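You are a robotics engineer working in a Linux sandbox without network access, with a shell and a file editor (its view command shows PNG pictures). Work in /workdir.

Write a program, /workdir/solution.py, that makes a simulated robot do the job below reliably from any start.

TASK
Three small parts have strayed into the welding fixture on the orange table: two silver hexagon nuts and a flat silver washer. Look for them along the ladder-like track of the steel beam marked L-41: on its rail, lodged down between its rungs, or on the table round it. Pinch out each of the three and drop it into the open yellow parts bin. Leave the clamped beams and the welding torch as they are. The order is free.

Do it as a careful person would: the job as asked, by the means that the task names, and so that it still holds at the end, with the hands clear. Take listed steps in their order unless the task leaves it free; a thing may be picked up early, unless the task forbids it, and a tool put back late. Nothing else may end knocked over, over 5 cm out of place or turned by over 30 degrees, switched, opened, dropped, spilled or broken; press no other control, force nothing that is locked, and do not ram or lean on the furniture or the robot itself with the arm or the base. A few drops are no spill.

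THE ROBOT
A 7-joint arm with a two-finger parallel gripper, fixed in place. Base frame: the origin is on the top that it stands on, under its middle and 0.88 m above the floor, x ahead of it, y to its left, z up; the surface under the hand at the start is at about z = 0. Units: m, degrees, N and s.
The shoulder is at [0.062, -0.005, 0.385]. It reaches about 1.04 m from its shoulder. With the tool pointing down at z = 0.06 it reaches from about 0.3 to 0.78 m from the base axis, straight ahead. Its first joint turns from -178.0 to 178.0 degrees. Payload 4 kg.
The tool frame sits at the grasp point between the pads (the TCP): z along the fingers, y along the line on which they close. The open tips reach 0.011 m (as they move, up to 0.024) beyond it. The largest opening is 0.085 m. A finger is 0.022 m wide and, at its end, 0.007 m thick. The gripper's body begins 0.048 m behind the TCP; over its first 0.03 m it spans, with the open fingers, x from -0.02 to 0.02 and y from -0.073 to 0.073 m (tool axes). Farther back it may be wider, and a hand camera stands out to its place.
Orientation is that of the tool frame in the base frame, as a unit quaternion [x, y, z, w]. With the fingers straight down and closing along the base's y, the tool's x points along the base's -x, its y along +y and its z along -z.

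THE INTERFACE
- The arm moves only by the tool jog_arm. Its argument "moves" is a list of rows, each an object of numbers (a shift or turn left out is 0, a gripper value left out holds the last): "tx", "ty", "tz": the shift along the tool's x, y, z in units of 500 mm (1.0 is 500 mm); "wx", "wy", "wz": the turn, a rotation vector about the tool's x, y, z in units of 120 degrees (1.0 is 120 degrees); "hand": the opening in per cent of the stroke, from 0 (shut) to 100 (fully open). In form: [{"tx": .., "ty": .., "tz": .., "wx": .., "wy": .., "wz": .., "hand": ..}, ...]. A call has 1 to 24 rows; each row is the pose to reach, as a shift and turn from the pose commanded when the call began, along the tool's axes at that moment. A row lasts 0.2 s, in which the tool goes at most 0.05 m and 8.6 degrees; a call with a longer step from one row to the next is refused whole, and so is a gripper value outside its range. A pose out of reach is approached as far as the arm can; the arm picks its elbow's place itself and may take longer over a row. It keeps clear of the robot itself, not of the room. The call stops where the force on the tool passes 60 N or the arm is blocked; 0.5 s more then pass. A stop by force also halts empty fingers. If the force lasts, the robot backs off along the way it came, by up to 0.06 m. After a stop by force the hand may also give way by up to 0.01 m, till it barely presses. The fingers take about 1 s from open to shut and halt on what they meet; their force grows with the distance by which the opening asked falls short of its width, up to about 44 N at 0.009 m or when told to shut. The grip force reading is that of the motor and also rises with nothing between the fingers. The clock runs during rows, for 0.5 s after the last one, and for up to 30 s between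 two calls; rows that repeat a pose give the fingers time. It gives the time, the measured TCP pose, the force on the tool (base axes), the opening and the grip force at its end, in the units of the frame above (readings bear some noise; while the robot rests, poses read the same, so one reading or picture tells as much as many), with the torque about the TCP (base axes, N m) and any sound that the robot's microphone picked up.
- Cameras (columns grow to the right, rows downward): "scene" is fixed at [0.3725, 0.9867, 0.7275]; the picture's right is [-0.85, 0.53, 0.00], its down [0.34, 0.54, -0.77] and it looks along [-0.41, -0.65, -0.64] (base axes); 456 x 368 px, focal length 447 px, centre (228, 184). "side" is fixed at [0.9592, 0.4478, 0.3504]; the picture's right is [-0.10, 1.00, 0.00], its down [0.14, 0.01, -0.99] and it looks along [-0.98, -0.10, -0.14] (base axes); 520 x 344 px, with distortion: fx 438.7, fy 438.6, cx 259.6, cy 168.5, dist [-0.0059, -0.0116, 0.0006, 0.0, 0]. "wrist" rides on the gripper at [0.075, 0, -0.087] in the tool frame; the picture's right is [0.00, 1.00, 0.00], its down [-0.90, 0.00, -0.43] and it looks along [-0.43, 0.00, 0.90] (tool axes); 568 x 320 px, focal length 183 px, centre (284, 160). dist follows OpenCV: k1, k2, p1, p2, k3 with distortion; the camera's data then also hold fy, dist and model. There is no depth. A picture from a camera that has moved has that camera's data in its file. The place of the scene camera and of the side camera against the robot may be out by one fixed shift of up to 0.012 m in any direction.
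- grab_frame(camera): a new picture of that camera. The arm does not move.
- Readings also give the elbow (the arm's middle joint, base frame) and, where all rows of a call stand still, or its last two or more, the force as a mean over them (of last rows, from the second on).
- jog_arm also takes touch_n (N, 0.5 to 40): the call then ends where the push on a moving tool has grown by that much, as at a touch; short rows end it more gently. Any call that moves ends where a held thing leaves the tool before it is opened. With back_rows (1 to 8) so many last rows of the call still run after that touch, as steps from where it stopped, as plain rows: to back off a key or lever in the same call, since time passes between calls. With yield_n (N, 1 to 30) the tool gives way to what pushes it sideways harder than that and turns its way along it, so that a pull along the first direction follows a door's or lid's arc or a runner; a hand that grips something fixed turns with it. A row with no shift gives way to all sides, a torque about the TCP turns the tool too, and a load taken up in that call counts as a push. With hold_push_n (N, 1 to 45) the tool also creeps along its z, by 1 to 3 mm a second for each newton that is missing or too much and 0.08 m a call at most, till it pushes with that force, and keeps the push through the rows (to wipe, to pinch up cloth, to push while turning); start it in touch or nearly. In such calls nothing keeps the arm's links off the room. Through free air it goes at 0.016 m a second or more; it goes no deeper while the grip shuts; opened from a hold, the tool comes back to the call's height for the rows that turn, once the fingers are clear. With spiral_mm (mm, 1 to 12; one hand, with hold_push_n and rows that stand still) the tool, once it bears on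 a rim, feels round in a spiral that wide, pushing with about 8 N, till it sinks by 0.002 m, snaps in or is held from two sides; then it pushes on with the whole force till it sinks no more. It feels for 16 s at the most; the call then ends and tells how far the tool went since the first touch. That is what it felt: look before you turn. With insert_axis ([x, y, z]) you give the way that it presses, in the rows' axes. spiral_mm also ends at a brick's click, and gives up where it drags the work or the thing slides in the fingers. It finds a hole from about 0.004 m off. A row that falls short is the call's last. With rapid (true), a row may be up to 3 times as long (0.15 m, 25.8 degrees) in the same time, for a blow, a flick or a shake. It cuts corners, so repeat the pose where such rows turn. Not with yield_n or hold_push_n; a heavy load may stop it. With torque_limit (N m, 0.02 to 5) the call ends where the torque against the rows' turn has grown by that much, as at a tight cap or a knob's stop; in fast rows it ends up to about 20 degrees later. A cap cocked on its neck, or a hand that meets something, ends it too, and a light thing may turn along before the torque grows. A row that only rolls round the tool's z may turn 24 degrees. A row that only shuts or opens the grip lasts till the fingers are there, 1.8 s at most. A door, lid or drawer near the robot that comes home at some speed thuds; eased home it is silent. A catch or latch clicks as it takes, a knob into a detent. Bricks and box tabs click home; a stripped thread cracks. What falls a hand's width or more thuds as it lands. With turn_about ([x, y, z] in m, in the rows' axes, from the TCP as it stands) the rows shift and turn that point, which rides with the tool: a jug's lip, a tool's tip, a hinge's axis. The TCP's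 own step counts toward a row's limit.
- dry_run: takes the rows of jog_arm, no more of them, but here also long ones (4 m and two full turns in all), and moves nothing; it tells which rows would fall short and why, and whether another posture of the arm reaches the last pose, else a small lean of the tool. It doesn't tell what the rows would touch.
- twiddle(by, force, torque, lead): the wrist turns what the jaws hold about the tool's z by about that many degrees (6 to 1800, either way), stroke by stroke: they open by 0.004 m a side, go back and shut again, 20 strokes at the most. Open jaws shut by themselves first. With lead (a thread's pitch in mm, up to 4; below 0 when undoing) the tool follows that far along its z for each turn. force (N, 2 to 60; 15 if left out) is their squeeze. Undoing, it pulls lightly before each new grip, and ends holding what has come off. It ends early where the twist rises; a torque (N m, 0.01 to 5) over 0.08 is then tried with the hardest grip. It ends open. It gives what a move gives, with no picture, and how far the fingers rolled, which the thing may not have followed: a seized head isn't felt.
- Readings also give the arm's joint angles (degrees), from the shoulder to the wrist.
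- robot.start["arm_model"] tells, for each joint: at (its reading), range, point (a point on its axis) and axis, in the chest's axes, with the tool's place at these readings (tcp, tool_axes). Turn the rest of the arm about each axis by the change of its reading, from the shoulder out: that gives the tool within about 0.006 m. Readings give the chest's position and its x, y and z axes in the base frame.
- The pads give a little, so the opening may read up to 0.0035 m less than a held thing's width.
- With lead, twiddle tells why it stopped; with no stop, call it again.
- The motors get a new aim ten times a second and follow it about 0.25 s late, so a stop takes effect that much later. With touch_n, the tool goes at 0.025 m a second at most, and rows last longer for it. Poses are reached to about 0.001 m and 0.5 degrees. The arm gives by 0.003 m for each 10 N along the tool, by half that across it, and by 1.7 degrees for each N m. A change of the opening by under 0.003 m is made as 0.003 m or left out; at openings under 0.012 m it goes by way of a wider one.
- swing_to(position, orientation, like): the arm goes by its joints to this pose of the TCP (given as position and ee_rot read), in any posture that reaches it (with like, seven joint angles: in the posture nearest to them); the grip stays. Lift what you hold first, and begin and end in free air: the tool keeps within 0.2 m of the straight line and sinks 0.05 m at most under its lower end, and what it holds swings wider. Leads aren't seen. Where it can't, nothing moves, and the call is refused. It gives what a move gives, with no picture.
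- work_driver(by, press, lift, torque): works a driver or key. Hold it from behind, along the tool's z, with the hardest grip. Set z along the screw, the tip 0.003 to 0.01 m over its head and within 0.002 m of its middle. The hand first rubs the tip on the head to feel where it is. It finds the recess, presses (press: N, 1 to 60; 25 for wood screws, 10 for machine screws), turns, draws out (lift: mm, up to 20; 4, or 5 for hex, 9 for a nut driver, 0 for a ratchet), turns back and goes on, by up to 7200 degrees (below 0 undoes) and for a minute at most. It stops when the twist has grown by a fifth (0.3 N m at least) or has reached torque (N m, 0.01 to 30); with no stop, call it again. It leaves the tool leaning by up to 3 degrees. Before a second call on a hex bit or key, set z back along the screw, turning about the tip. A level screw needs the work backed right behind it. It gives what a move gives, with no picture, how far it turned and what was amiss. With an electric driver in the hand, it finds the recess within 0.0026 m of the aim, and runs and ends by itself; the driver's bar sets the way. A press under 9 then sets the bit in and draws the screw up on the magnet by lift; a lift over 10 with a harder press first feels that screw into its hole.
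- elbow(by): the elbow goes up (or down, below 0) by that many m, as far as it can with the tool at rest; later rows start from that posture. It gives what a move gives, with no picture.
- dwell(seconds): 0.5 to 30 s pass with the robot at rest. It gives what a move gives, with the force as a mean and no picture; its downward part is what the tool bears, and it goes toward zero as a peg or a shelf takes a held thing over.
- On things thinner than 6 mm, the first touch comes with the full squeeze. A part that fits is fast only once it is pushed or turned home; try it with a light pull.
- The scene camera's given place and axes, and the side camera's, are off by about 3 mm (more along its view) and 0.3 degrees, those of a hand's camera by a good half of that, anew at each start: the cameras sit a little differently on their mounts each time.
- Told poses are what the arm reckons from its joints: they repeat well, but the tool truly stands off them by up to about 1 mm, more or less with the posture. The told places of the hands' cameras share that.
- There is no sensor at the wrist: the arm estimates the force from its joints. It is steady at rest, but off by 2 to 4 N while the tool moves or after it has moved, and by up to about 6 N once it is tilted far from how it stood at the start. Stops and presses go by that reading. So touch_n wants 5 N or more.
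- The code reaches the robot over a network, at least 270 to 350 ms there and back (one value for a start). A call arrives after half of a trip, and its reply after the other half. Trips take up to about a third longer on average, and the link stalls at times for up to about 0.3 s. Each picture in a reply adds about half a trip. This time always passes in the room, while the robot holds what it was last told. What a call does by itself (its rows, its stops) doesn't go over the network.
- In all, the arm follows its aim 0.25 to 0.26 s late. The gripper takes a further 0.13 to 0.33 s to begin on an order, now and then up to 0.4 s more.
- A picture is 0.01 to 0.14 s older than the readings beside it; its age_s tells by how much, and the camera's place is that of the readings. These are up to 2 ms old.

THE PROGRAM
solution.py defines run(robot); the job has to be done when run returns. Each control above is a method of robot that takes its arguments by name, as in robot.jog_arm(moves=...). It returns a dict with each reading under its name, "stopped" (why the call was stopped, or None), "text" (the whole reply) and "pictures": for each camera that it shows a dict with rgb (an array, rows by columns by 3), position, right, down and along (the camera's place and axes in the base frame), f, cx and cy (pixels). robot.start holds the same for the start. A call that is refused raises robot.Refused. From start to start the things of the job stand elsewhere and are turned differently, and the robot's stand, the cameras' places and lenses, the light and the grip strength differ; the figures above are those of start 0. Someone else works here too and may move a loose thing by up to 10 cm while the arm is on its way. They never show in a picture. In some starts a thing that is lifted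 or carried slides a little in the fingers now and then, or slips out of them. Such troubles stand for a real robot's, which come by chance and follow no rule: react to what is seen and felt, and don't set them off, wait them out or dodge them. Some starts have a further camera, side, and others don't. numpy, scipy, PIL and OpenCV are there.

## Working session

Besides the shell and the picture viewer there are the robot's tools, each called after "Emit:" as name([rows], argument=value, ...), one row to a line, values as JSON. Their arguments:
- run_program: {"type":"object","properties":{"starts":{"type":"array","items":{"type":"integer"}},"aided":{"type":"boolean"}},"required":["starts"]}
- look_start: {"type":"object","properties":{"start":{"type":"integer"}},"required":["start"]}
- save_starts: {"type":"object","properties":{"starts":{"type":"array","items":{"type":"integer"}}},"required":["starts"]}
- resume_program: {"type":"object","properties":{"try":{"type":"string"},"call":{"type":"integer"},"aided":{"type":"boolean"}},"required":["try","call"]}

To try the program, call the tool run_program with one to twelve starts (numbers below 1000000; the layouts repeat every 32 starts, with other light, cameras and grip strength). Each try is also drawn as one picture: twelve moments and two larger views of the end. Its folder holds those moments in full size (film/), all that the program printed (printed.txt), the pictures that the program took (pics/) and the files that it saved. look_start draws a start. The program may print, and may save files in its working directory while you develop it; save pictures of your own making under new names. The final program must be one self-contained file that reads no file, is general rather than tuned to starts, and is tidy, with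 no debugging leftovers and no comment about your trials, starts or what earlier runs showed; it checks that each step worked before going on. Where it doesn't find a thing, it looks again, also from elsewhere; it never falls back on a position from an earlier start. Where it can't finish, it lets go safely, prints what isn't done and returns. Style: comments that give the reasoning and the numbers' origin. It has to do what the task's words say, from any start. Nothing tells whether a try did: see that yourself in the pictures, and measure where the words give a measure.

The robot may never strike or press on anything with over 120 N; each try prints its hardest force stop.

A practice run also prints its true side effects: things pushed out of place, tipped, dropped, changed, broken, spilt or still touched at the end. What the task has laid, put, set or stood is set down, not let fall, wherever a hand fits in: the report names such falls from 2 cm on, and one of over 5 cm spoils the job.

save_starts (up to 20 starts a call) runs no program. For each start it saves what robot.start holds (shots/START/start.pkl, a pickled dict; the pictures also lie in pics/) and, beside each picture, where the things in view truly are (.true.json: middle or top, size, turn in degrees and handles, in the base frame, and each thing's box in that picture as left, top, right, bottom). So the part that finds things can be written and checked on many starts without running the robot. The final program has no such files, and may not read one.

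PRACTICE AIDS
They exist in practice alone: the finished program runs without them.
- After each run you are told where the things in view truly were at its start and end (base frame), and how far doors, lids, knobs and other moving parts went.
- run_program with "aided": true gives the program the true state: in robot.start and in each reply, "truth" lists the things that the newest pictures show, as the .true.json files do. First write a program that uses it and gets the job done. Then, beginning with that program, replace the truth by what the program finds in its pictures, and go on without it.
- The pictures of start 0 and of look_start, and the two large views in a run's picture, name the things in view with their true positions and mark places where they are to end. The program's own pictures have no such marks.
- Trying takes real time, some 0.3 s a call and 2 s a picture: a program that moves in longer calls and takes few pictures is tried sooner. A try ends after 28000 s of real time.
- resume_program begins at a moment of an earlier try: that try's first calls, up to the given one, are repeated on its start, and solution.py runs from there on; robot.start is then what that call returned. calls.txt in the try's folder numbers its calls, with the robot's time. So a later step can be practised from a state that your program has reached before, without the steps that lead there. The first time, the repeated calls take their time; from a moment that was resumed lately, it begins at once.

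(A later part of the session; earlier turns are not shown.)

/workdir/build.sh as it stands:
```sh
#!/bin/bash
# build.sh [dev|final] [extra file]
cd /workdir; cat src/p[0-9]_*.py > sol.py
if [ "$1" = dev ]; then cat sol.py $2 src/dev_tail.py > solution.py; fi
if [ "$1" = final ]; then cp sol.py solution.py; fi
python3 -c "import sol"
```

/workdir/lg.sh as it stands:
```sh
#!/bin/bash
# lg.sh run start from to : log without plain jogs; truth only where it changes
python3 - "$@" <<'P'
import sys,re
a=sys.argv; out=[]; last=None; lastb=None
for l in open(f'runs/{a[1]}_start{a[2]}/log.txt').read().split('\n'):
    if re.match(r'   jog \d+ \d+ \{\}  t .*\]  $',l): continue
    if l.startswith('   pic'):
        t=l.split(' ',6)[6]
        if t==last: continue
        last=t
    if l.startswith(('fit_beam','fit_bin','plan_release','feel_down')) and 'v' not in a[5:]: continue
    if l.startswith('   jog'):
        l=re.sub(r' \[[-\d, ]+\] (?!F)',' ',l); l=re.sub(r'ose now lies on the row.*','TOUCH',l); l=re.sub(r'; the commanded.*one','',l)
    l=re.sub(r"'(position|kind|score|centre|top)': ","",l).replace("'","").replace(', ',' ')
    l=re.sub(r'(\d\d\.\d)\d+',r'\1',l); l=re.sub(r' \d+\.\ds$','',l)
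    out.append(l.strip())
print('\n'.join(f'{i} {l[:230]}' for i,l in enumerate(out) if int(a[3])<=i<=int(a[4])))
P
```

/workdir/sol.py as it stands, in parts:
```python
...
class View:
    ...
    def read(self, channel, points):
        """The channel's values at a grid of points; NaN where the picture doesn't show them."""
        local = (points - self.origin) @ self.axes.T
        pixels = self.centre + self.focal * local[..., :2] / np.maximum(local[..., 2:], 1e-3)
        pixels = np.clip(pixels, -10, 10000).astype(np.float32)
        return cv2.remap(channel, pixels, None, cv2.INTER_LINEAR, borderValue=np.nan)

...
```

```bash
cd /workdir; for f in $(grep -l "left the tool" runs/01[0-9]_*/log.txt runs/02[0-4]_*/log.txt); do echo "== $f"; grep -B3 "left the tool" $f | grep -v "^fit_bin\|^plan_rel\|^pick" | cut -c1-170; done | head -120
```

```text
== runs/012_start1/log.txt
   jog 55 2 {'touch_n': 6}  t 105.7 [-0.0392, 0.613, 0.1347] F [0.7, -0.6, -0.4] 0.0189 22.9 [85, 62, -33, 64, 32, 62, -23]  
   pic 56 #20 [('nut', [0.235, 0.4, 0.004], 0), ('par', [0.001, 0.617, 0.063], 0), ('nut', [-0.039, 0.613, 0.114], 0), ('was', [0.0, 0.616, 0.005], 0)]
   jog 57 2 {'touch_n': 6}  t 110.2 [-0.0398, 0.6133, 0.0642] F [1.3, 0.1, -0.7] 0.0 18.9 [86, 68, -30, 65, 34, 56, -24] ng left the tool; the commanded pose is now the m
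--
   jog 76 5 {}  t 141.5 [0.2347, 0.3987, 0.1746] F [0.5, -0.6, -2.7] 0.0189 22.9 [56, 34, -13, 111, 10, 31, -75]  
   jog 77 14 {}  t 144.8 [0.0241, 0.6228, 0.1742] F [1.5, -0.4, -1.1] 0.0 18.9 [78, 54, -31, 73, 31, 53, -31] ng left the tool; the commanded pose is now the measured one
== runs/012_start18/log.txt
   jog 73 3 {}  t 138.2 [0.2011, 0.615, 0.1735] F [0.7, -0.2, -1.5] 0.0189 36.4 [75, 56, -5, 60, 4, 64, -80]  
   jog 74 20 {}  t 142.7 [0.0446, 0.6178, 0.1748] F [-0.9, 0.4, -0.2] 0.0 28.8 [77, 59, -34, 63, 31, 67, 30] ng left the tool; the commanded pose is now the measured one 
== runs/012_start2/log.txt
   jog 58 16 {}  t 119.3 [0.0094, 0.7986, 0.1747] F [-1.0, -1.8, 1.5] 0.0187 24.5 [93, 73, -3, 23, 3, 68, -57]  
   pic 59 #19 [('nut', [0.009, 0.804, 0.154], 13), ('par', [-0.008, 0.767, 0.063], 0), ('nut', [0.202, 0.615, 0.074], 0), ('was', [-0.035, 0.776, 0.005], 0)]
   jog 60 1 {'touch_n': 6}  t 121.5 [0.0094, 0.7986, 0.1565] F [-0.7, -1.2, 2.0] 0.0 20.0 [93, 74, -3, 24, 3, 66, -57] ng left the tool; the commanded pose is now the mea
== runs/012_start26/log.txt
feel_down True 3.2s
   jog 29 1 {} 23.3 t 58.9 [0.1919, 0.2668, 0.094] F [1.4, 0.4, 2.7] 0.024 0.5 [64, 38, 1, 135, -7, 7, -56]  
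   jog 30 1 {} 28.0 t 60.4 [0.1919, 0.2668, 0.0937] F [1.2, 0.2, 2.9] 0.0281 0.1 [64, 38, 1, 135, -7, 7, -56]  
   jog 31 1 {} 23.1 t 63.0 [0.1919, 0.2664, 0.094] F [1.2, 1.1, 1.0] 0.024 1.0 [64, 38, 1, 135, -7, 7, -56] ng left the tool; the commanded pose is now the measured one 
== runs/012_start9/log.txt
   jog 75 11 {'touch_n': 5}  t 134.3 [0.2354, 0.3976, 0.0251] F [0.1, 0.2, -0.9] 0.0276 0.1 [63, 53, -2, 113, -6, 9, -58] ose now lies on the row's line, as far along as 
feel_down True 3.8s
   jog 76 1 {} 0.0 t 135.9 [0.2344, 0.398, 0.0253] F [0.2, 0.5, 0.4] 0.0189 31.1 [63, 53, -2, 114, -6, 9, -58]  
   jog 77 5 {}  t 137.6 [0.2342, 0.3964, 0.1422] F [0.0, 0.5, -0.4] 0.0 25.0 [65, 37, 0, 113, -6, 26, -60] ng left the tool; the commanded pose is now the measured one 
== runs/014_start0/log.txt
   jog 134 3 {}  t 230.2 [0.201, 0.614, 0.1738] F [0.0, 1.3, 0.6] 0.0189 43.7 [77, 56, 0, 60, 0, 64, -78]  
   jog 135 6 {}  t 232.6 [0.0502, 0.6286, 0.1739] F [1.0, 0.2, 1.5] 0.0 30.5 [91, 53, 0, 67, 0, 56, -89] ng left the tool; the commanded pose is now the measured one ['he
== runs/014_start5/log.txt
feel_down True 3.0s
   jog 27 1 {} 23.3 t 53.2 [0.1912, 0.2657, 0.0939] F [-0.6, -0.8, 1.8] 0.024 0.4 [66, 38, 3, 135, -15, 7, -49]  
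   jog 28 1 {} 28.0 t 54.7 [0.1914, 0.2663, 0.0937] F [0.1, 1.7, 2.2] 0.0276 0.1 [66, 38, 3, 135, -15, 7, -49]  
   jog 29 1 {} 23.1 t 57.3 [0.1908, 0.2647, 0.0943] F [-0.3, 1.4, 0.3] 0.024 0.6 [66, 38, 3, 136, -15, 7, -49] ng left the tool; the commanded pose is now the measured on
== runs/017_start0/log.txt
   jog 53 2 {'touch_n': 8}  t 95.2 [0.1837, 0.2883, 0.0997] F [-0.9, -0.1, 1.5] 0.0325 0.0 [64, 38, -3, 132, 8, 11, -74]  
   jog 54 12 {'touch_n': 5}  t 98.2 [0.1832, 0.2881, 0.0935] F [-0.2, 0.1, 1.6] 0.0325 0.2 [66, 39, -2, 132, 8, 9, -74] ose now lies on the row's line, as far along as th
feel_down -0.0 6.3s
   jog 55 1 {} 23.3 t 100.6 [0.1838, 0.2874, 0.0939] F [-0.2, -0.8, 4.3] 0.0241 1.2 [65, 39, -2, 132, 8, 9, -74] ng left the tool; the commanded pose is now the measured 
== runs/017_start7/log.txt
   jog 53 1 {} 23.3 t 88.9 [0.1838, 0.2399, 0.0939] F [1.3, -1.0, 2.3] 0.024 0.7 [63, 38, 1, 140, -10, 2, -53]  
   jog 54 1 {} 28.0 t 90.2 [0.184, 0.2404, 0.0937] F [0.7, -0.1, 2.0] 0.028 0.1 [63, 38, 1, 140, -10, 2, -53]  
   jog 55 1 {} 23.1 t 92.0 [0.1838, 0.2402, 0.0941] F [1.7, 0.4, 3.0] 0.024 28.5 [63, 38, 1, 140, -10, 2, -53]  
   jog 56 1 {} 28.0 t 92.8 [0.1838, 0.2404, 0.0936] F [1.2, 0.4, 1.4] 0.0285 0.1 [63, 38, 1, 140, -10, 2, -53] ng left the tool; the commanded pose is now the measured on
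== runs/018_start48/log.txt
   jog 102 1 {'touch_n': 6}  t 181.4 [-0.035, 0.7083, 0.1349] F [1.0, 1.0, 1.7] 0.0182 21.7 [96, 75, -11, 25, 11, 80, -21]  
   pic 103 #31 []
   jog 104 2 {'touch_n': 6}  t 184.0 [-0.0361, 0.7083, 0.1029] F [0.8, -0.8, 1.8] 0.0 17.1 [96, 77, -10, 26, 11, 77, -21] ng left the tool; the commanded pose is now the 
== runs/019_start53/log.txt
   jog 80 1 {} 0.0 t 146.4 [0.2348, 0.3972, 0.0255] F [0.6, 0.4, 0.4] 0.0189 28.9 [63, 53, -3, 113, 1, 9, -65]  
   jog 81 16 {}  t 150.3 [-0.0008, 0.5527, 0.1757] F [1.9, 1.8, -0.9] 0.0 21.2 [87, 42, -14, 95, 17, 33, -48] ng left the tool; the commanded pose is now the measured one
== runs/019_start54/log.txt
   jog 60 1 {} 0.0 t 118.3 [0.2352, 0.4492, 0.0256] F [2.0, -0.7, 0.4] 0.0189 43.6 [69, 55, 3, 104, -15, 17, -53]  
   jog 61 20 {}  t 120.1 [0.2344, 0.4481, 0.1644] F [0.1, -0.4, -0.6] 0.0 35.9 [73, 38, 8, 104, -12, 35, -57] ng left the tool; the commanded pose is now the measured one
== runs/019_start55/log.txt
   jog 55 1 {} 0.0 t 111.0 [0.202, 0.5654, 0.0947] F [0.4, -1.7, 0.6] 0.0189 25.6 [78, 56, 5, 76, -6, 47, -72]  
   jog 56 16 {}  t 114.8 [0.0333, 0.7773, 0.1729] F [-1.1, -1.2, -0.7] 0.0 20.9 [93, 67, 6, 37, -8, 60, -89] ng left the tool; the commanded pose is now the measured one 
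== runs/021_start1/log.txt
   pic 162 #35 [('nut', [0.235, 0.4, 0.004], 0), ('par', [0.001, 0.617, 0.063], 0), ('nut', [0.424, 0.409, 0.004], 0), ('was', [0.192, 0.265, 0.071], 0)]
   jog 163 3 {}  t 247.2 [0.4239, 0.4181, 0.0439] F [-2.0, 5.2, 13.2] 0.0331 4.5 [50, 58, 2, 85, -4, 36, -49]  
   jog 164 24 {'touch_n': 5}  t 249.5 [0.4249, 0.4188, 0.0417] F [1.2, -1.9, 2.4] 0.0324 0.1 [49, 59, 2, 84, -4, 36, -49] ose now lies on the row's line, as far along as 
   jog 165 1 {} 0.0 t 251.6 [0.4247, 0.419, 0.0483] F [0.3, -0.6, -1.0] 0.0 17.3 [49, 58, 2, 84, -4, 36, -49] ng left the tool; the commanded pose is now the measured one
== runs/021_start18/log.txt
   jog 68 23 {'touch_n': 5}  t 101.2 [0.4275, 0.4479, 0.0274] F [2.8, 0.3, -1.3] 0.0287 0.0 [51, 63, 2, 76, -3, 41, -43] ose now lies on the row's line, as far along as t
   jog 69 1 {} 0.0 t 102.8 [0.4259, 0.4476, 0.0282] F [0.0, 1.0, -1.4] 0.016 35.8 [52, 63, 2, 76, -3, 41, -43]  
   jog 70 13 {}  t 106.2 [0.4198, 0.5312, 0.1742] F [-1.3, 2.1, -0.5] 0.016 35.9 [51, 58, -11, 56, 11, 66, 4]  
   jog 71 8 {}  t 108.5 [0.4207, 0.3692, 0.1754] F [0.9, 2.7, -0.4] 0.0 28.8 [46, 42, 2, 90, -2, 47, -38] ng left the tool; the commanded pose is now the measured one 
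== runs/021_start54/log.txt
   jog 39 1 {} 0.0 t 75.2 [0.4316, 0.4483, 0.0286] F [2.4, 0.2, -1.1] 0.0161 44.3 [66, 66, 30, 77, -38, 47, -48]  
   jog 40 13 {}  t 78.7 [0.4196, 0.5305, 0.1749] F [2.5, 1.5, -1.0] 0.0161 43.6 [65, 58, 22, 57, -20, 68, -9]  
   jog 41 8 {}  t 81.1 [0.421, 0.3703, 0.1754] F [1.2, 1.1, -1.8] 0.0161 43.6 [67, 46, 36, 91, -32, 54, -44]  
   jog 42 3 {}  t 82.8 [0.4201, 0.4499, 0.1749] F [-1.6, 1.6, 1.7] 0.0 31.2 [66, 51, 29, 76, -26, 60, -33] ng left the tool; the commanded pose is now the measured one 
== runs/021_start55/log.txt
   pic 96 #20 [('nut', [0.235, 0.4, 0.004], 0), ('par', [-0.019, 0.766, 0.063], 0), ('nut', [0.426, 0.415, 0.008], 90), ('was', [0.192, 0.265, 0.071], 0)]
   jog 97 3 {}  t 165.5 [0.4225, 0.4228, 0.0438] F [-6.4, 1.9, 17.1] 0.0327 5.9 [62, 61, 23, 84, -32, 42, -2]  
   jog 98 24 {'touch_n': 5}  t 167.5 [0.4238, 0.4238, 0.0408] F [0.3, -2.8, 1.8] 0.0321 0.2 [62, 61, 23, 83, -32, 42, -2] ose now lies on the row's line, as far along as 
   jog 99 1 {} 0.0 t 169.8 [0.4251, 0.4231, 0.0482] F [-0.6, -1.1, -1.5] 0.0 18.8 [61, 60, 23, 83, -32, 42, -2] ng left the tool; the commanded pose is now the measured o
--
   pic 192 #41 [('nut', [0.235, 0.4, 0.004], 0), ('par', [-0.019, 0.766, 0.063], 0), ('nut', [0.423, 0.409, 0.004], 0), ('was', [0.192, 0.265, 0.071], 0)]
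   jog 193 3 {}  t 311.8 [0.4233, 0.4174, 0.0439] F [-1.8, 5.4, 14.9] 0.0324 4.7 [61, 60, 23, 85, -33, 41, -28]  
   jog 194 24 {'touch_n': 5}  t 314.0 [0.4236, 0.4199, 0.0429] F [-0.8, -1.3, 2.4] 0.0312 0.0 [61, 60, 22, 85, -33, 40, -28] ose now lies on the row's line, as far along 
   jog 195 1 {} 0.0 t 316.1 [0.4244, 0.4199, 0.0482] F [-1.4, -0.9, 2.0] 0.0 20.9 [61, 60, 23, 84, -32, 41, -28] ng left the tool; the commanded pose is now the measured 
== runs/024_start55/log.txt
parts_in_bin [[-0.0552, 0.7828, 0.008], [-0.0921, 0.7268, 0.008]] 0.0s
   jog 64 4 {}  t 336.5 [-0.0511, 0.8178, 0.1752] F [-0.4, -1.5, -0.5] 0.0165 25.3 [97, 75, -4, 20, 4, 65, 21]  
   jog 65 8 {}  t 338.3 [-0.0519, 0.8179, 0.1757] F [0.3, -1.5, -0.6] 0.0 20.2 [96, 75, -8, 21, 8, 64, 57] ng left the tool; the commanded pose is now the measured one ['
```

```bash
cd /workdir; ./lg.sh 025 10 0 200 | cut -c1-200 | tail -110
```

```text
24 parts_in_bin [[0.6061 0.0347 0.008]]
25 sightings [{nut [0.5147 -0.2019 0.078] 124.1}]
26 measure [{nut [0.5148 -0.2017 0.078] 121.2} [-0.0 -0.0] [. . .]]
27 plan_grasp {[0.5148 -0.2017 0.0939] yaw: 270.0 lean: [-0.0 0.0 0.0]}
28 jog 49 1 {} 27.0 t 84.5 [0.559 -0.1269 0.1828] F [-0.4 -1.3 -1.5] 0.0268 0.1
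29 jog 51 1 {touch_n: 8}  t 87.0 [0.5144 -0.2026 0.1682] F [-0.6 -0.5 -1.3] 0.0268 0.0
30 jog 53 2 {touch_n: 8}  t 90.9 [0.5155 -0.2018 0.0994] F [-1.2 -0.3 -0.3] 0.0268 0.1
31 jog 54 11 {touch_n: 5}  t 94.0 [0.5146 -0.201 0.0937] F [-0.8 0.6 -0.3] 0.0268 0.1 TOUCH
32 jog 55 1 {} 0.0 t 95.6 [0.5147 -0.201 0.0938] F [-0.8 0.5 0.1] 0.0 33.5
33 jog 56 1 {} 27.0 t 97.2 [0.5147 -0.201 0.0937] F [-0.9 1.0 -0.1] 0.0268 0.1
34 pick False
35 pic 59 #19 [(nut [0.35 -0.235 0.004] 0) (par [0.609 0.037 0.063] 0) (nut [0.576 -0.188 0.074] 0) (was [0.608 0.035 0.005] 0)]
36 sightings [{nut [0.5753 -0.1884 0.078] 140.5} {nut [0.4013 -0.2232 0.086] 96.6}]
37 sightings [{nut [0.5763 -0.1874 0.078] 119.9}]
38 measure [{nut [0.5757 -0.1883 0.0773] 131.5} [0.0 0.0] [. . .]]
39 plan_grasp {[0.5757 -0.1883 0.0939] yaw: 270.0 lean: [-0.0 0.0 0.0]}
40 jog 66 1 {} 27.0 t 107.4 [0.6215 -0.1124 0.1822] F [-1.5 -1.1 -2.1] 0.0268 0.0
41 jog 68 1 {touch_n: 8}  t 109.9 [0.5754 -0.1882 0.1671] F [0.4 0.1 -1.4] 0.0268 0.0
42 jog 70 2 {touch_n: 8}  t 113.8 [0.5758 -0.1879 0.1004] F [-0.8 -1.1 -0.5] 0.0268 0.1
43 jog 71 12 {touch_n: 5}  t 116.4 [0.5762 -0.1882 0.094] F [-1.1 -1.1 1.5] 0.0268 0.1 TOUCH
44 jog 72 1 {} 0.0 t 118.0 [0.5761 -0.1887 0.0945] F [-1.8 -0.6 1.3] 0.0188 42.2
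45 pick True
46 jog 74 1 {touch_n: 8}  t 123.7 [0.6562 -0.046 0.1543] F [-0.2 -0.7 -1.9] 0.0188 42.2
47 jog 75 1 {} 24.0 t 125.0 [0.6563 -0.0459 0.1547] F [-0.4 -0.7 -1.4] 0.0244 0.1  [heard: thud]
48 WALLDROP [0.6567 -0.0455 0.004] {[0.6567 -0.0455 0.1541] yaw: 6.5 lean: [0.0 0.0 0.0]}
49 pic 78 #24 [(nut [0.35 -0.235 0.004] 0) (par [0.609 0.037 0.063] 0) (nut [0.657 -0.046 0.004] 0) (was [0.608 0.035 0.005] 0)]
50 parts_in_bin [[0.606 0.0348 0.008]]
51 sightings [{nut [0.6555 -0.0459 0.008] 145.8}]
52 measure [{nut [0.6556 -0.0461 0.0084] 144.4} [-0.0 0.0] [. . .]]
53 plan_grasp {[0.6564 -0.0543 0.0263] yaw: 275.0 lean: [-1.7431 19.9 0.0]}
54 jog 85 1 {} 27.0 t 141.4 [0.6998 0.0288 0.183] F [-1.1 -1.2 -1.6] 0.0276 0.0
55 jog 87 2 {touch_n: 8}  t 146.1 [0.6567 -0.0542 0.1247] F [-0.6 -1.8 -0.8] 0.0276 0.0
56 jog 89 3 {touch_n: 8}  t 151.2 [0.6559 -0.0545 0.0324] F [0.7 -0.9 -0.8] 0.0276 0.0
57 jog 90 12 {touch_n: 5}  t 154.0 [0.6566 -0.0544 0.0263] F [0.1 -1.7 0.6] 0.0276 0.1 TOUCH
58 jog 91 1 {} 0.0 t 155.6 [0.6567 -0.0542 0.0268] F [1.2 -0.9 1.1] 0.016 41.6
59 pick True
60 pic 94 #29 [(nut [0.35 -0.235 0.004] 0) (par [0.609 0.037 0.063] 0) (nut [0.568 0.033 0.15] 21) (was [0.608 0.035 0.005] 0)]
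61 jog 95 1 {touch_n: 6}  t 162.0 [0.5683 0.0319 0.1354] F [0.1 0.2 -1.0] 0.016 41.8
62 pic 96 #30 [(nut [0.35 -0.235 0.004] 0) (par [0.609 0.037 0.063] 0) (nut [0.568 0.032 0.111] 21) (was [0.608 0.035 0.005] 0)]
63 jog 97 2 {touch_n: 6}  t 166.5 [0.5683 0.032 0.0636] F [-0.5 -1.6 -1.2] 0.0 27.2 ng left the tool
64 pic 99 #31 [(nut [0.35 -0.235 0.004] 0) (par [0.609 0.037 0.063] 0) (nut [0.552 0.007 0.008] 0) (was [0.608 0.035 0.005] 0)]
65 parts_in_bin [[0.5502 0.0073 0.008] [0.6065 0.0351 0.008]]
66 sightings [{nut [0.3493 -0.236 0.008] 146.3}]
67 measure [{nut [0.3489 -0.2352 0.0064] 157.3} [0.0 -0.0] [. . .]]
68 find_rungs [-0.1002 0.0698]
69 plan_grasp {[0.3469 -0.2352 0.0256] yaw: 269.7 lean: [5.0 -0.0218 0.0]}
70 jog 106 1 {} 27.0 t 179.4 [0.3934 -0.1613 0.1831] F [0.0 -2.0 -0.6] 0.0268 0.0
71 jog 108 2 {touch_n: 8}  t 183.8 [0.3474 -0.2361 0.1252] F [0.3 -1.9 -1.2] 0.0268 0.1
72 jog 110 3 {touch_n: 8}  t 188.8 [0.3468 -0.2361 0.031] F [-0.8 -0.5 -2.2] 0.0268 0.1
73 jog 111 11 {touch_n: 5}  t 191.6 [0.3478 -0.235 0.0253] F [-1.1 -1.4 -1.3] 0.0268 0.0 TOUCH
74 jog 112 1 {} 0.0 t 193.2 [0.3478 -0.2349 0.0254] F [-0.9 -1.0 -1.0] 0.0188 41.6
75 pick True
76 jog 113 15 {}  t 194.9 [0.3572 -0.2288 0.1752] F [-0.7 -2.7 -0.2] 0.0 34.0 ng left the tool
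77 pic 115 #36 [(nut [0.291 -0.245 0.004] 0) (par [0.609 0.037 0.063] 0) (nut [0.552 0.007 0.008] 0) (was [0.608 0.035 0.005] 0)]
78 parts_in_bin [[0.5502 0.0076 0.008] [0.6065 0.0355 0.008]]
79 sightings [{nut [0.2904 -0.2439 0.008] 150.2}]
80 sightings [{nut [0.2903 -0.2454 0.008] 150.2}]
81 measure [{nut [0.2901 -0.2449 0.0075] 154.3} [-0.0 0.0] [. . .]]
82 find_rungs [-0.0427 0.1283]
83 plan_grasp None
84 plan_bin_slide None
85 plan_drag [{[0.2928 -0.2449 0.0331] yaw: 269.7 lean: [-20.9 0.0916 0.0]} [0.05 -0.0002 0.0]]
86 jog 124 1 {} 0.0 t 216.4 [0.3353 -0.1705 0.1827] F [0.4 -2.0 -2.4] 0.0 33.7
87 jog 126 2 {touch_n: 8}  t 220.7 [0.2934 -0.2446 0.1247] F [-1.7 -1.4 -0.4] 0.0 33.1
88 jog 127 3 {touch_n: 8}  t 224.9 [0.2934 -0.245 0.0393] F [0.5 -1.4 -0.4] 0.0 33.2
89 jog 128 14 {touch_n: 5}  t 228.1 [0.2928 -0.2447 0.0319] F [-1.8 -0.4 -0.3] 0.0 34.0 TOUCH
90 jog 130 13 {touch_n: 20}  t 232.6 [0.3269 -0.2468 0.0319] F [-2.9 -1.5 2.9] 0.0 33.9 TOUCH
91 drag None
92 pic 133 #41 [(nut [0.32 -0.246 0.004] 0) (par [0.609 0.037 0.063] 0) (nut [0.552 0.007 0.008] 0) (was [0.608 0.035 0.005] 0)]
93 sightings [{nut [0.3194 -0.2451 0.008] 170.9}]
94 measure [{nut [0.3194 -0.2455 0.0065] 168.5} [-0.0 0.0] [. . .]]
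95 find_rungs [-0.0615 0.1095]
96 plan_grasp {[0.3215 -0.2455 0.0256] yaw: 269.7 lean: [-5.0 0.0218 0.0]}
97 jog 138 1 {} 27.0 t 241.6 [0.3641 -0.17 0.1831] F [0.2 -1.2 -1.5] 0.0268 0.1
98 jog 140 2 {touch_n: 8}  t 245.8 [0.3217 -0.2458 0.1253] F [-2.1 -0.3 -1.9] 0.0268 0.0
99 jog 142 3 {touch_n: 8}  t 250.8 [0.3216 -0.2447 0.0315] F [-0.6 -0.8 -1.3] 0.0268 0.1
100 jog 143 11 {touch_n: 5}  t 253.2 [0.3216 -0.2455 0.0254] F [0.1 -0.7 -0.5] 0.0268 0.0 TOUCH
101 jog 144 1 {} 0.0 t 255.0 [0.3216 -0.2455 0.0255] F [0.1 -0.9 -0.4] 0.0164 41.9
102 pick True
103 jog 145 16 {}  t 256.8 [0.3261 -0.2426 0.1738] F [-0.1 -2.1 -1.2] 0.0 33.9 ng left the tool
104 pic 147 #45 [(nut [0.364 -0.273 0.004] 0) (par [0.609 0.037 0.063] 0) (nut [0.552 0.007 0.008] 0) (was [0.608 0.035 0.005] 0)]
105 parts_in_bin [[0.5497 0.0073 0.008] [0.6063 0.0352 0.008]]
106 sightings [{nut [0.3524 -0.2595 0.086] 108.2}]
107 sightings []
108 measure None
109 sightings [{nut [0.3755 -0.2537 0.086] 126.3}]
110 sightings []
111 measure None
112 parts_in_bin [[0.5498 0.0076 0.008] [0.6062 0.0356 0.008]]
113 sightings []
114 sightings []
115 sightings [{nut [0.3801 -0.2599 0.086] 78.2}]
116 sightings [{nut [0.3423 -0.2599 0.086] 86.0}]
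117 sightings []
118 sightings []
119 parts_in_bin [[0.5499 0.0073 0.008] [0.6061 0.0354 0.008]]
120 sightings []
121 sightings []
122 sightings [{nut [0.3803 -0.2595 0.086] 76.1}]
123 sightings [{nut [0.3422 -0.261 0.086] 84.1}]
124 sightings []
125 sightings []
126 parts_in_bin [[0.5499 0.0073 0.008] [0.6063 0.0353 0.008]]
127 sightings []
128 sightings []
129 sightings [{nut [0.3801 -0.26 0.086] 82.5}]
130 sightings [{nut [0.3426 -0.2601 0.086] 69.2}]
131 sightings []
132 sightings []
133 
```

```bash
cd /workdir; ./lg.sh 025 2 0 300 | cut -c1-190 | sed -n '30,150p' | grep -v "touch_n: 8}  t.*0\.[0-9]$"
```

```text
29 sightings [{nut [0.2351 0.4503 0.008] 173.0}]
30 sightings [{nut [0.2358 0.4511 0.008] 178.1}]
31 measure [{nut [0.2355 0.4508 0.0075] 181.4} [0.0 -0.0001] [. . .]]
32 find_rungs [-0.0989 0.0721]
33 plan_grasp {[0.2355 0.4487 0.0256] yaw: 0.25 lean: [-0.0218 5.0 0.0]}
34 jog 55 1 {} 27.0 t 96.3 [0.1607 0.4964 0.1831] F [1.1 -1.8 1.9] 0.0268 0.0
37 jog 60 12 {touch_n: 5}  t 108.6 [0.2358 0.4486 0.0254] F [-1.8 -1.5 1.1] 0.0268 0.0 TOUCH
38 jog 61 1 {} 0.0 t 110.0 [0.2358 0.4488 0.0256] F [-1.2 -1.3 0.8] 0.0187 24.8
39 pick True
40 jog 63 4 {touch_n: 8}  t 119.6 [-0.0448 0.654 0.0469] F [2.5 0.1 1.8] 0.0187 24.7
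41 jog 64 1 {} 24.0 t 121.0 [-0.0448 0.654 0.0469] F [2.5 0.1 1.9] 0.024 0.0
42 WALLDROP [-0.0403 0.658 0.004] {[-0.0443 0.655 0.0459] yaw: 397.0 lean: [9.5836 7.2218 0.0]}
43 pic 67 #20 [(nut [-0.036 0.666 0.004] 0) (par [-0.008 0.767 0.063] 0) (nut [0.202 0.615 0.074] 0) (was [-0.025 0.759 0.005] 0)]
44 parts_in_bin [[-0.0243 0.759 0.008]]
45 sightings [{nut [-0.0361 0.6672 0.008] 127.6}]
46 measure [{nut [-0.0366 0.6669 0.0088] 128.7} [0.0 0.0] [. .]]
47 plan_grasp {[-0.0489 0.6597 0.0263] yaw: 210.2 lean: [17.2 10.0 0.0]}
48 jog 74 1 {} 27.0 t 139.3 [-0.1014 0.6746 0.1835] F [1.8 -2.2 1.7] 0.0268 0.0
51 jog 80 11 {touch_n: 5}  t 157.6 [-0.0483 0.6611 0.0285] F [1.0 -0.7 5.1] 0.0268 0.0 TOUCH
52 jog 81 1 {} 0.0 t 159.3 [-0.0492 0.6608 0.0306] F [0.5 0.2 2.1] 0.0 15.1
53 jog 82 1 {} 27.0 t 160.8 [-0.0481 0.6597 0.0276] F [0.9 -1.6 -1.8] 0.0268 0.0
54 pick False
55 pic 86 #25 [(nut [-0.032 0.663 0.004] 0) (par [-0.007 0.767 0.063] 0) (nut [0.202 0.615 0.074] 0) (was [-0.024 0.759 0.005] 0)]
56 sightings [{nut [-0.0322 0.6632 0.008] 164.7}]
57 measure [{nut [-0.0324 0.6634 0.0105] 143.8} [0.0 0.0001] [. .]]
58 plan_grasp None
59 plan_bin_slide [0.0277 0.016 0.0]
60 jog 91 1 {} 30.0 t 180.2 [-0.0965 0.6701 0.1824] F [1.9 -0.1 0.3] 0.03 0.1
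62 jog 94 1 {} 0.0 t 188.1 [-0.0424 0.6923 0.1292] F [-0.1 -2.1 1.4] 0.0032 20.4
63 jog 95 9 {touch_n: 15}  t 190.8 [-0.0152 0.7085 0.1291] F [-3.0 -0.2 2.6] 0.0032 20.7
64 jog 96 1 {} 30.0 t 192.4 [-0.0142 0.7081 0.1283] F [0.2 -2.4 2.8] 0.03 0.0
65 pic 99 #28 [(nut [-0.032 0.663 0.004] 0) (par [0.02 0.785 0.063] 0) (nut [0.202 0.615 0.074] 0) (was [0.003 0.776 0.005] 0)]
66 parts_in_bin [[0.0039 0.7767 0.008]]
67 sightings [{nut [-0.0327 0.6639 0.008] 181.8}]
68 measure [{nut [-0.0328 0.6646 0.0093] 186.0} [-0.0005 -0.0007] [. . .]]
69 plan_grasp {[-0.041 0.6645 0.0263] yaw: 0.25 lean: [19.9 0.0873 0.0]}
70 jog 106 1 {} 27.0 t 208.1 [-0.0978 0.6716 0.183] F [0.7 -0.1 2.3] 0.0268 0.1
73 jog 111 11 {touch_n: 5}  t 221.6 [-0.0418 0.6648 0.0264] F [2.1 0.4 2.1] 0.0268 0.0 TOUCH
74 jog 112 1 {} 0.0 t 223.2 [-0.0419 0.6651 0.0269] F [1.2 1.0 2.4] 0.0163 25.2
75 pick True
76 jog 113 9 {}  t 225.3 [-0.0352 0.6775 0.1744] F [2.1 -1.2 0.4] 0.0 19.8 ng left the tool
77 pic 115 #33 [(nut [-0.038 0.72 0.004] 180) (par [0.02 0.785 0.063] 0) (nut [0.202 0.615 0.074] 0) (was [0.003 0.776 0.005] 0)]
78 parts_in_bin [[0.0036 0.7763 0.008]]
79 sightings [{nut [-0.0379 0.7197 0.008] 133.4}]
80 sightings [{nut [-0.038 0.7196 0.008] 154.0}]
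81 measure [{nut [-0.0377 0.7199 0.0112] 156.1} [-0.0001 0.0002] [. .]]
82 plan_grasp {[-0.05 0.7128 0.0295] yaw: 30.2 lean: [17.2 10.0 0.0]}
83 jog 124 1 {} 27.0 t 244.0 [-0.0755 0.7028 0.1811] F [-0.5 -0.7 0.7] 0.0268 0.1
85 pick False
86 sightings [{nut [-0.0376 0.7203 0.008] 134.4}]
87 measure [{nut [-0.0378 0.7202 0.0106] 138.6} [0.0 -0.0] [. .]]
88 plan_grasp {[-0.0475 0.7146 0.0263] yaw: 210.2 lean: [17.2 10.0 0.0]}
89 jog 134 1 {} 27.0 t 262.3 [-0.0757 0.7028 0.1804] F [1.0 0.5 3.1] 0.0268 0.0
92 jog 139 11 {touch_n: 5}  t 279.7 [-0.0488 0.7156 0.0284] F [0.9 0.0 2.3] 0.0268 0.1 TOUCH
93 jog 140 1 {} 0.0 t 281.5 [-0.0487 0.716 0.0313] F [0.0 0.7 5.3] 0.0 14.9
94 jog 141 1 {} 27.0 t 283.6 [-0.0486 0.7158 0.0312] F [0.7 -1.4 0.4] 0.0268 0.1
95 pick False
96 pic 145 #43 []
97 sightings [{nut [-0.0345 0.7215 0.008] 117.3}]
98 measure [{nut [-0.0352 0.7226 0.0077] 129.0} [0.0002 -0.0009] [. .]]
99 plan_grasp {[-0.0464 0.7137 0.0279] yaw: 30.2 lean: [14.7 14.3 0.0]}
100 jog 150 1 {} 27.0 t 302.8 [-0.0727 0.705 0.1813] F [-0.1 0.0 2.1] 0.0268 0.1
103 jog 155 12 {touch_n: 5}  t 317.6 [-0.0465 0.7141 0.0278] F [0.9 -1.8 2.6] 0.0271 0.5 TOUCH
104 jog 156 1 {} 0.0 t 319.5 [-0.0474 0.7146 0.0306] F [0.1 -3.5 4.7] 0.0 15.2
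105 jog 157 1 {} 27.0 t 321.1 [-0.0465 0.7134 0.0278] F [0.4 -0.7 1.3] 0.0268 0.0
106 pick False
107 pic 160 #47 [(nut [-0.038 0.729 0.004] 180) (par [0.02 0.785 0.063] 0) (nut [0.202 0.615 0.074] 0) (was [0.004 0.777 0.005] 0)]
108 sightings [{nut [0.2016 0.6169 0.078] 101.8}]
109 sightings [{nut [0.2036 0.6164 0.078] 107.8}]
110 measure [{nut [0.202 0.6159 0.0786] 107.3} [-0.0 0.0] [. . .]]
111 plan_grasp {[0.202 0.6159 0.0939] yaw: 0.25 lean: [0.0 0.0 0.0]}
112 jog 167 1 {} 27.0 t 333.8 [0.1293 0.661 0.1828] F [-1.6 1.1 0.3] 0.0268 0.0
115 jog 172 11 {touch_n: 5}  t 343.4 [0.2015 0.6158 0.0941] F [-0.1 -1.8 1.5] 0.0271 0.2 TOUCH
116 jog 173 1 {} 0.0 t 345.1 [0.2017 0.6158 0.0946] F [0.0 -2.5 3.9] 0.0187 24.5
117 pick True
118 pic 176 #52 [(nut [-0.038 0.729 0.004] 180) (par [0.02 0.785 0.063] 0) (nut [0.038 0.823 0.156] 20) (was [0.004 0.777 0.005] 0)]
119 jog 177 2 {touch_n: 6}  t 353.1 [0.0383 0.816 0.1336] F [-1.1 -0.2 2.0] 0.0187 24.6
120 pic 178 #53 [(nut [-0.038 0.729 0.004] 180) (par [0.02 0.785 0.063] 0) (nut [0.038 0.823 0.115] 20) (was [0.004 0.777 0.005] 0)]
121 jog 179 2 {touch_n: 6}  t 355.4 [0.0385 0.8162 0.109] F [-0.4 -0.4 1.7] 0.0 19.7 ng left the tool [heard: thud]
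122 pic 181 #54 [(nut [-0.038 0.729 0.004] 180) (par [0.02 0.786 0.063] 0) (nut [-0.033 0.847 0.008] 180) (was [0.004 0.777 0.005] 0)]
123 parts_in_bin [[-0.0331 0.8472 0.008] [0.0042 0.7769 0.008]]
124 sightings [{nut [-0.0377 0.7285 0.008] 108.3}]
125 measure [{nut [-0.0382 0.7308 0.0094] 97.4} [0.0005 -0.0017] [. .]]
126 plan_grasp None
127 plan_drag [{[-0.0488 0.7246 0.0343] yaw: 30.2 lean: [12.9 7.5566 0.0]} [-0.0352 -0.0355 0.0]]
128 jog 188 1 {} 0.0 t 372.6 [-0.0761 0.7137 0.1789] F [-0.5 0.0 0.4] 0.0 20.1
129 jog 190 2 {touch_n: 8}  t 377.2 [-0.0487 0.7253 0.1455] F [1.8 -0.6 2.8] 0.0 20.0 TOUCH
130 drag None
131 sightings [{nut [-0.0378 0.7279 0.008] 115.4}]
132 measure [{nut [-0.0382 0.7278 0.0148] 121.7} [-0.0001 0.0006] [. .]]
133 plan_grasp {[-0.0494 0.719 0.0331] yaw: 30.2 lean: [17.2 10.0 0.0]}
134 jog 198 1 {} 27.0 t 391.2 [-0.0763 0.7143 0.1787] F [0.0 -1.1 -0.7] 0.0268 0.1
137 jog 203 11 {touch_n: 5}  t 404.1 [-0.0496 0.7192 0.0288] F [0.8 -1.3 0.0] 0.0268 0.1
138 jog 205 1 {} 0.0 t 407.0 [-0.0495 0.7187 0.0335] F [1.1 -0.3 0.9] 0.0 20.3
139 jog 206 1 {} 27.0 t 408.6 [-0.0495 0.7187 0.0334] F [1.0 -0.3 0.9] 0.0268 0.0
140 pick False
141 sightings [{nut [-0.0387 0.7281 0.008] 119.5}]
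142 measure [{nut [-0.0383 0.7285 0.0145] 111.6} [0.0 -0.0002] [. .]]
143 plan_grasp {[-0.0485 0.7179 0.0344] yaw: 210.2 lean: [14.7 14.3 0.0]}
144 jog 214 1 {} 27.0 t 423.7 [-0.0769 0.7143 0.1792] F [0.4 -0.8 1.1] 0.0268 0.1
147 jog 219 11 {touch_n: 5}  t 440.3 [-0.0482 0.7177 0.0296] F [2.2 0.0 2.1] 0.0268 0.1
148 jog 221 1 {} 0.0 t 443.2 [-0.0486 0.7179 0.0357] F [1.7 -1.4 0.0] 0.0 20.3
149 jog 222 1 {} 27.0 t 444.9 [-0.0486 0.7179 0.0357] F [1.7 -1.4 0.0] 0.0268 0.0
```

```bash
cd /workdir; ./build.sh final; awk 'length>120' sol.py; python3 -m pyflakes sol.py 2>&1 | head; python3 - <<'P'
import ast,re,collections
s=open('/workdir/sol.py').read()
names=collections.Counter(re.findall(r'[A-Za-z_]\w*',s))
t=ast.parse(s)
for n in ast.walk(t):
    if isinstance(n,(ast.FunctionDef,ast.ClassDef)) and names[n.name]<2: print('unused',n.name)
    if isinstance(n,ast.Name) and isinstance(n.ctx,ast.Store) and names[n.id]<2: print('unused',n.id)
    if isinstance(n,ast.Attribute) and isinstance(n.ctx,ast.Store) and names[n.attr]<2: print('unused attr',n.attr)
P
grep -n -i "start\b\|trial\|run \|earlier" sol.py | head -40; wc sol.py; ./build.sh dev
```

```text
python3.13: No module named pyflakes
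unused run
107:        """All wrist views share one shift, so measuring it puts the earlier ones right as well."""
427:def way_between(start, roll, goal, step):
428:    """Poses from start to goal round the first joint, turning the way that keeps the last one off its stops."""
429:    (radius, bearing), (goal_radius, goal_bearing) = polar(start.position), polar(goal.position)
431:    change = np.array([goal_radius - radius, goal_bearing - bearing, goal.position[2] - start.position[2]])
433:    count = int(max(length / step, (abs(turn) + np.linalg.norm(goal.lean - start.lean)) / 8)) + 1
434:    return [Pose(cartesian(*([radius, bearing, start.position[2]] + share * change)),
435:                 start.yaw + share * turn, start.lean + share * (goal.lean - start.lean))
446:        self.reading = robot.start
464:            start = self.pose
466:            roll = last_joint + wrap(start.roll - last_joint)
467:            poses = (way_between(start, roll, goal, step) if via is None else
468:                     way_between(start, roll, via, step) + way_between(via, via.roll, goal, step))
472:                shift = start.axes.T @ (pose.position - start.position) / 0.5
473:                spin = np.degrees(Rotation.from_matrix(start.axes.T @ pose.axes).as_rotvec()) / 120
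749:        """Find the bin, and the beam beside it. The start's pictures only tell which way to look first."""
750:        pictures, tool_axes = self.arm.robot.start['pictures'], self.arm.pose.axes
772:    def look_into_bin(self, earlier=None):
775:        One view can mistake the low front for the back; with earlier ones from elsewhere it can't.
785:            found = fit_bin([view], self.bin.centre, 0.2, np.r_[angles, angles + 180] if earlier else angles)
789:                if earlier:
790:                    both = fit_bin([view] + earlier, found.centre, 0.04, np.r_[angles, angles + 180])
1038:    def note_failure(self, part, yaw, earlier):
1042:        self.leads.insert(0 if earlier < 2 else len(self.leads), part.top)
 1142  7103 56646 sol.py
```

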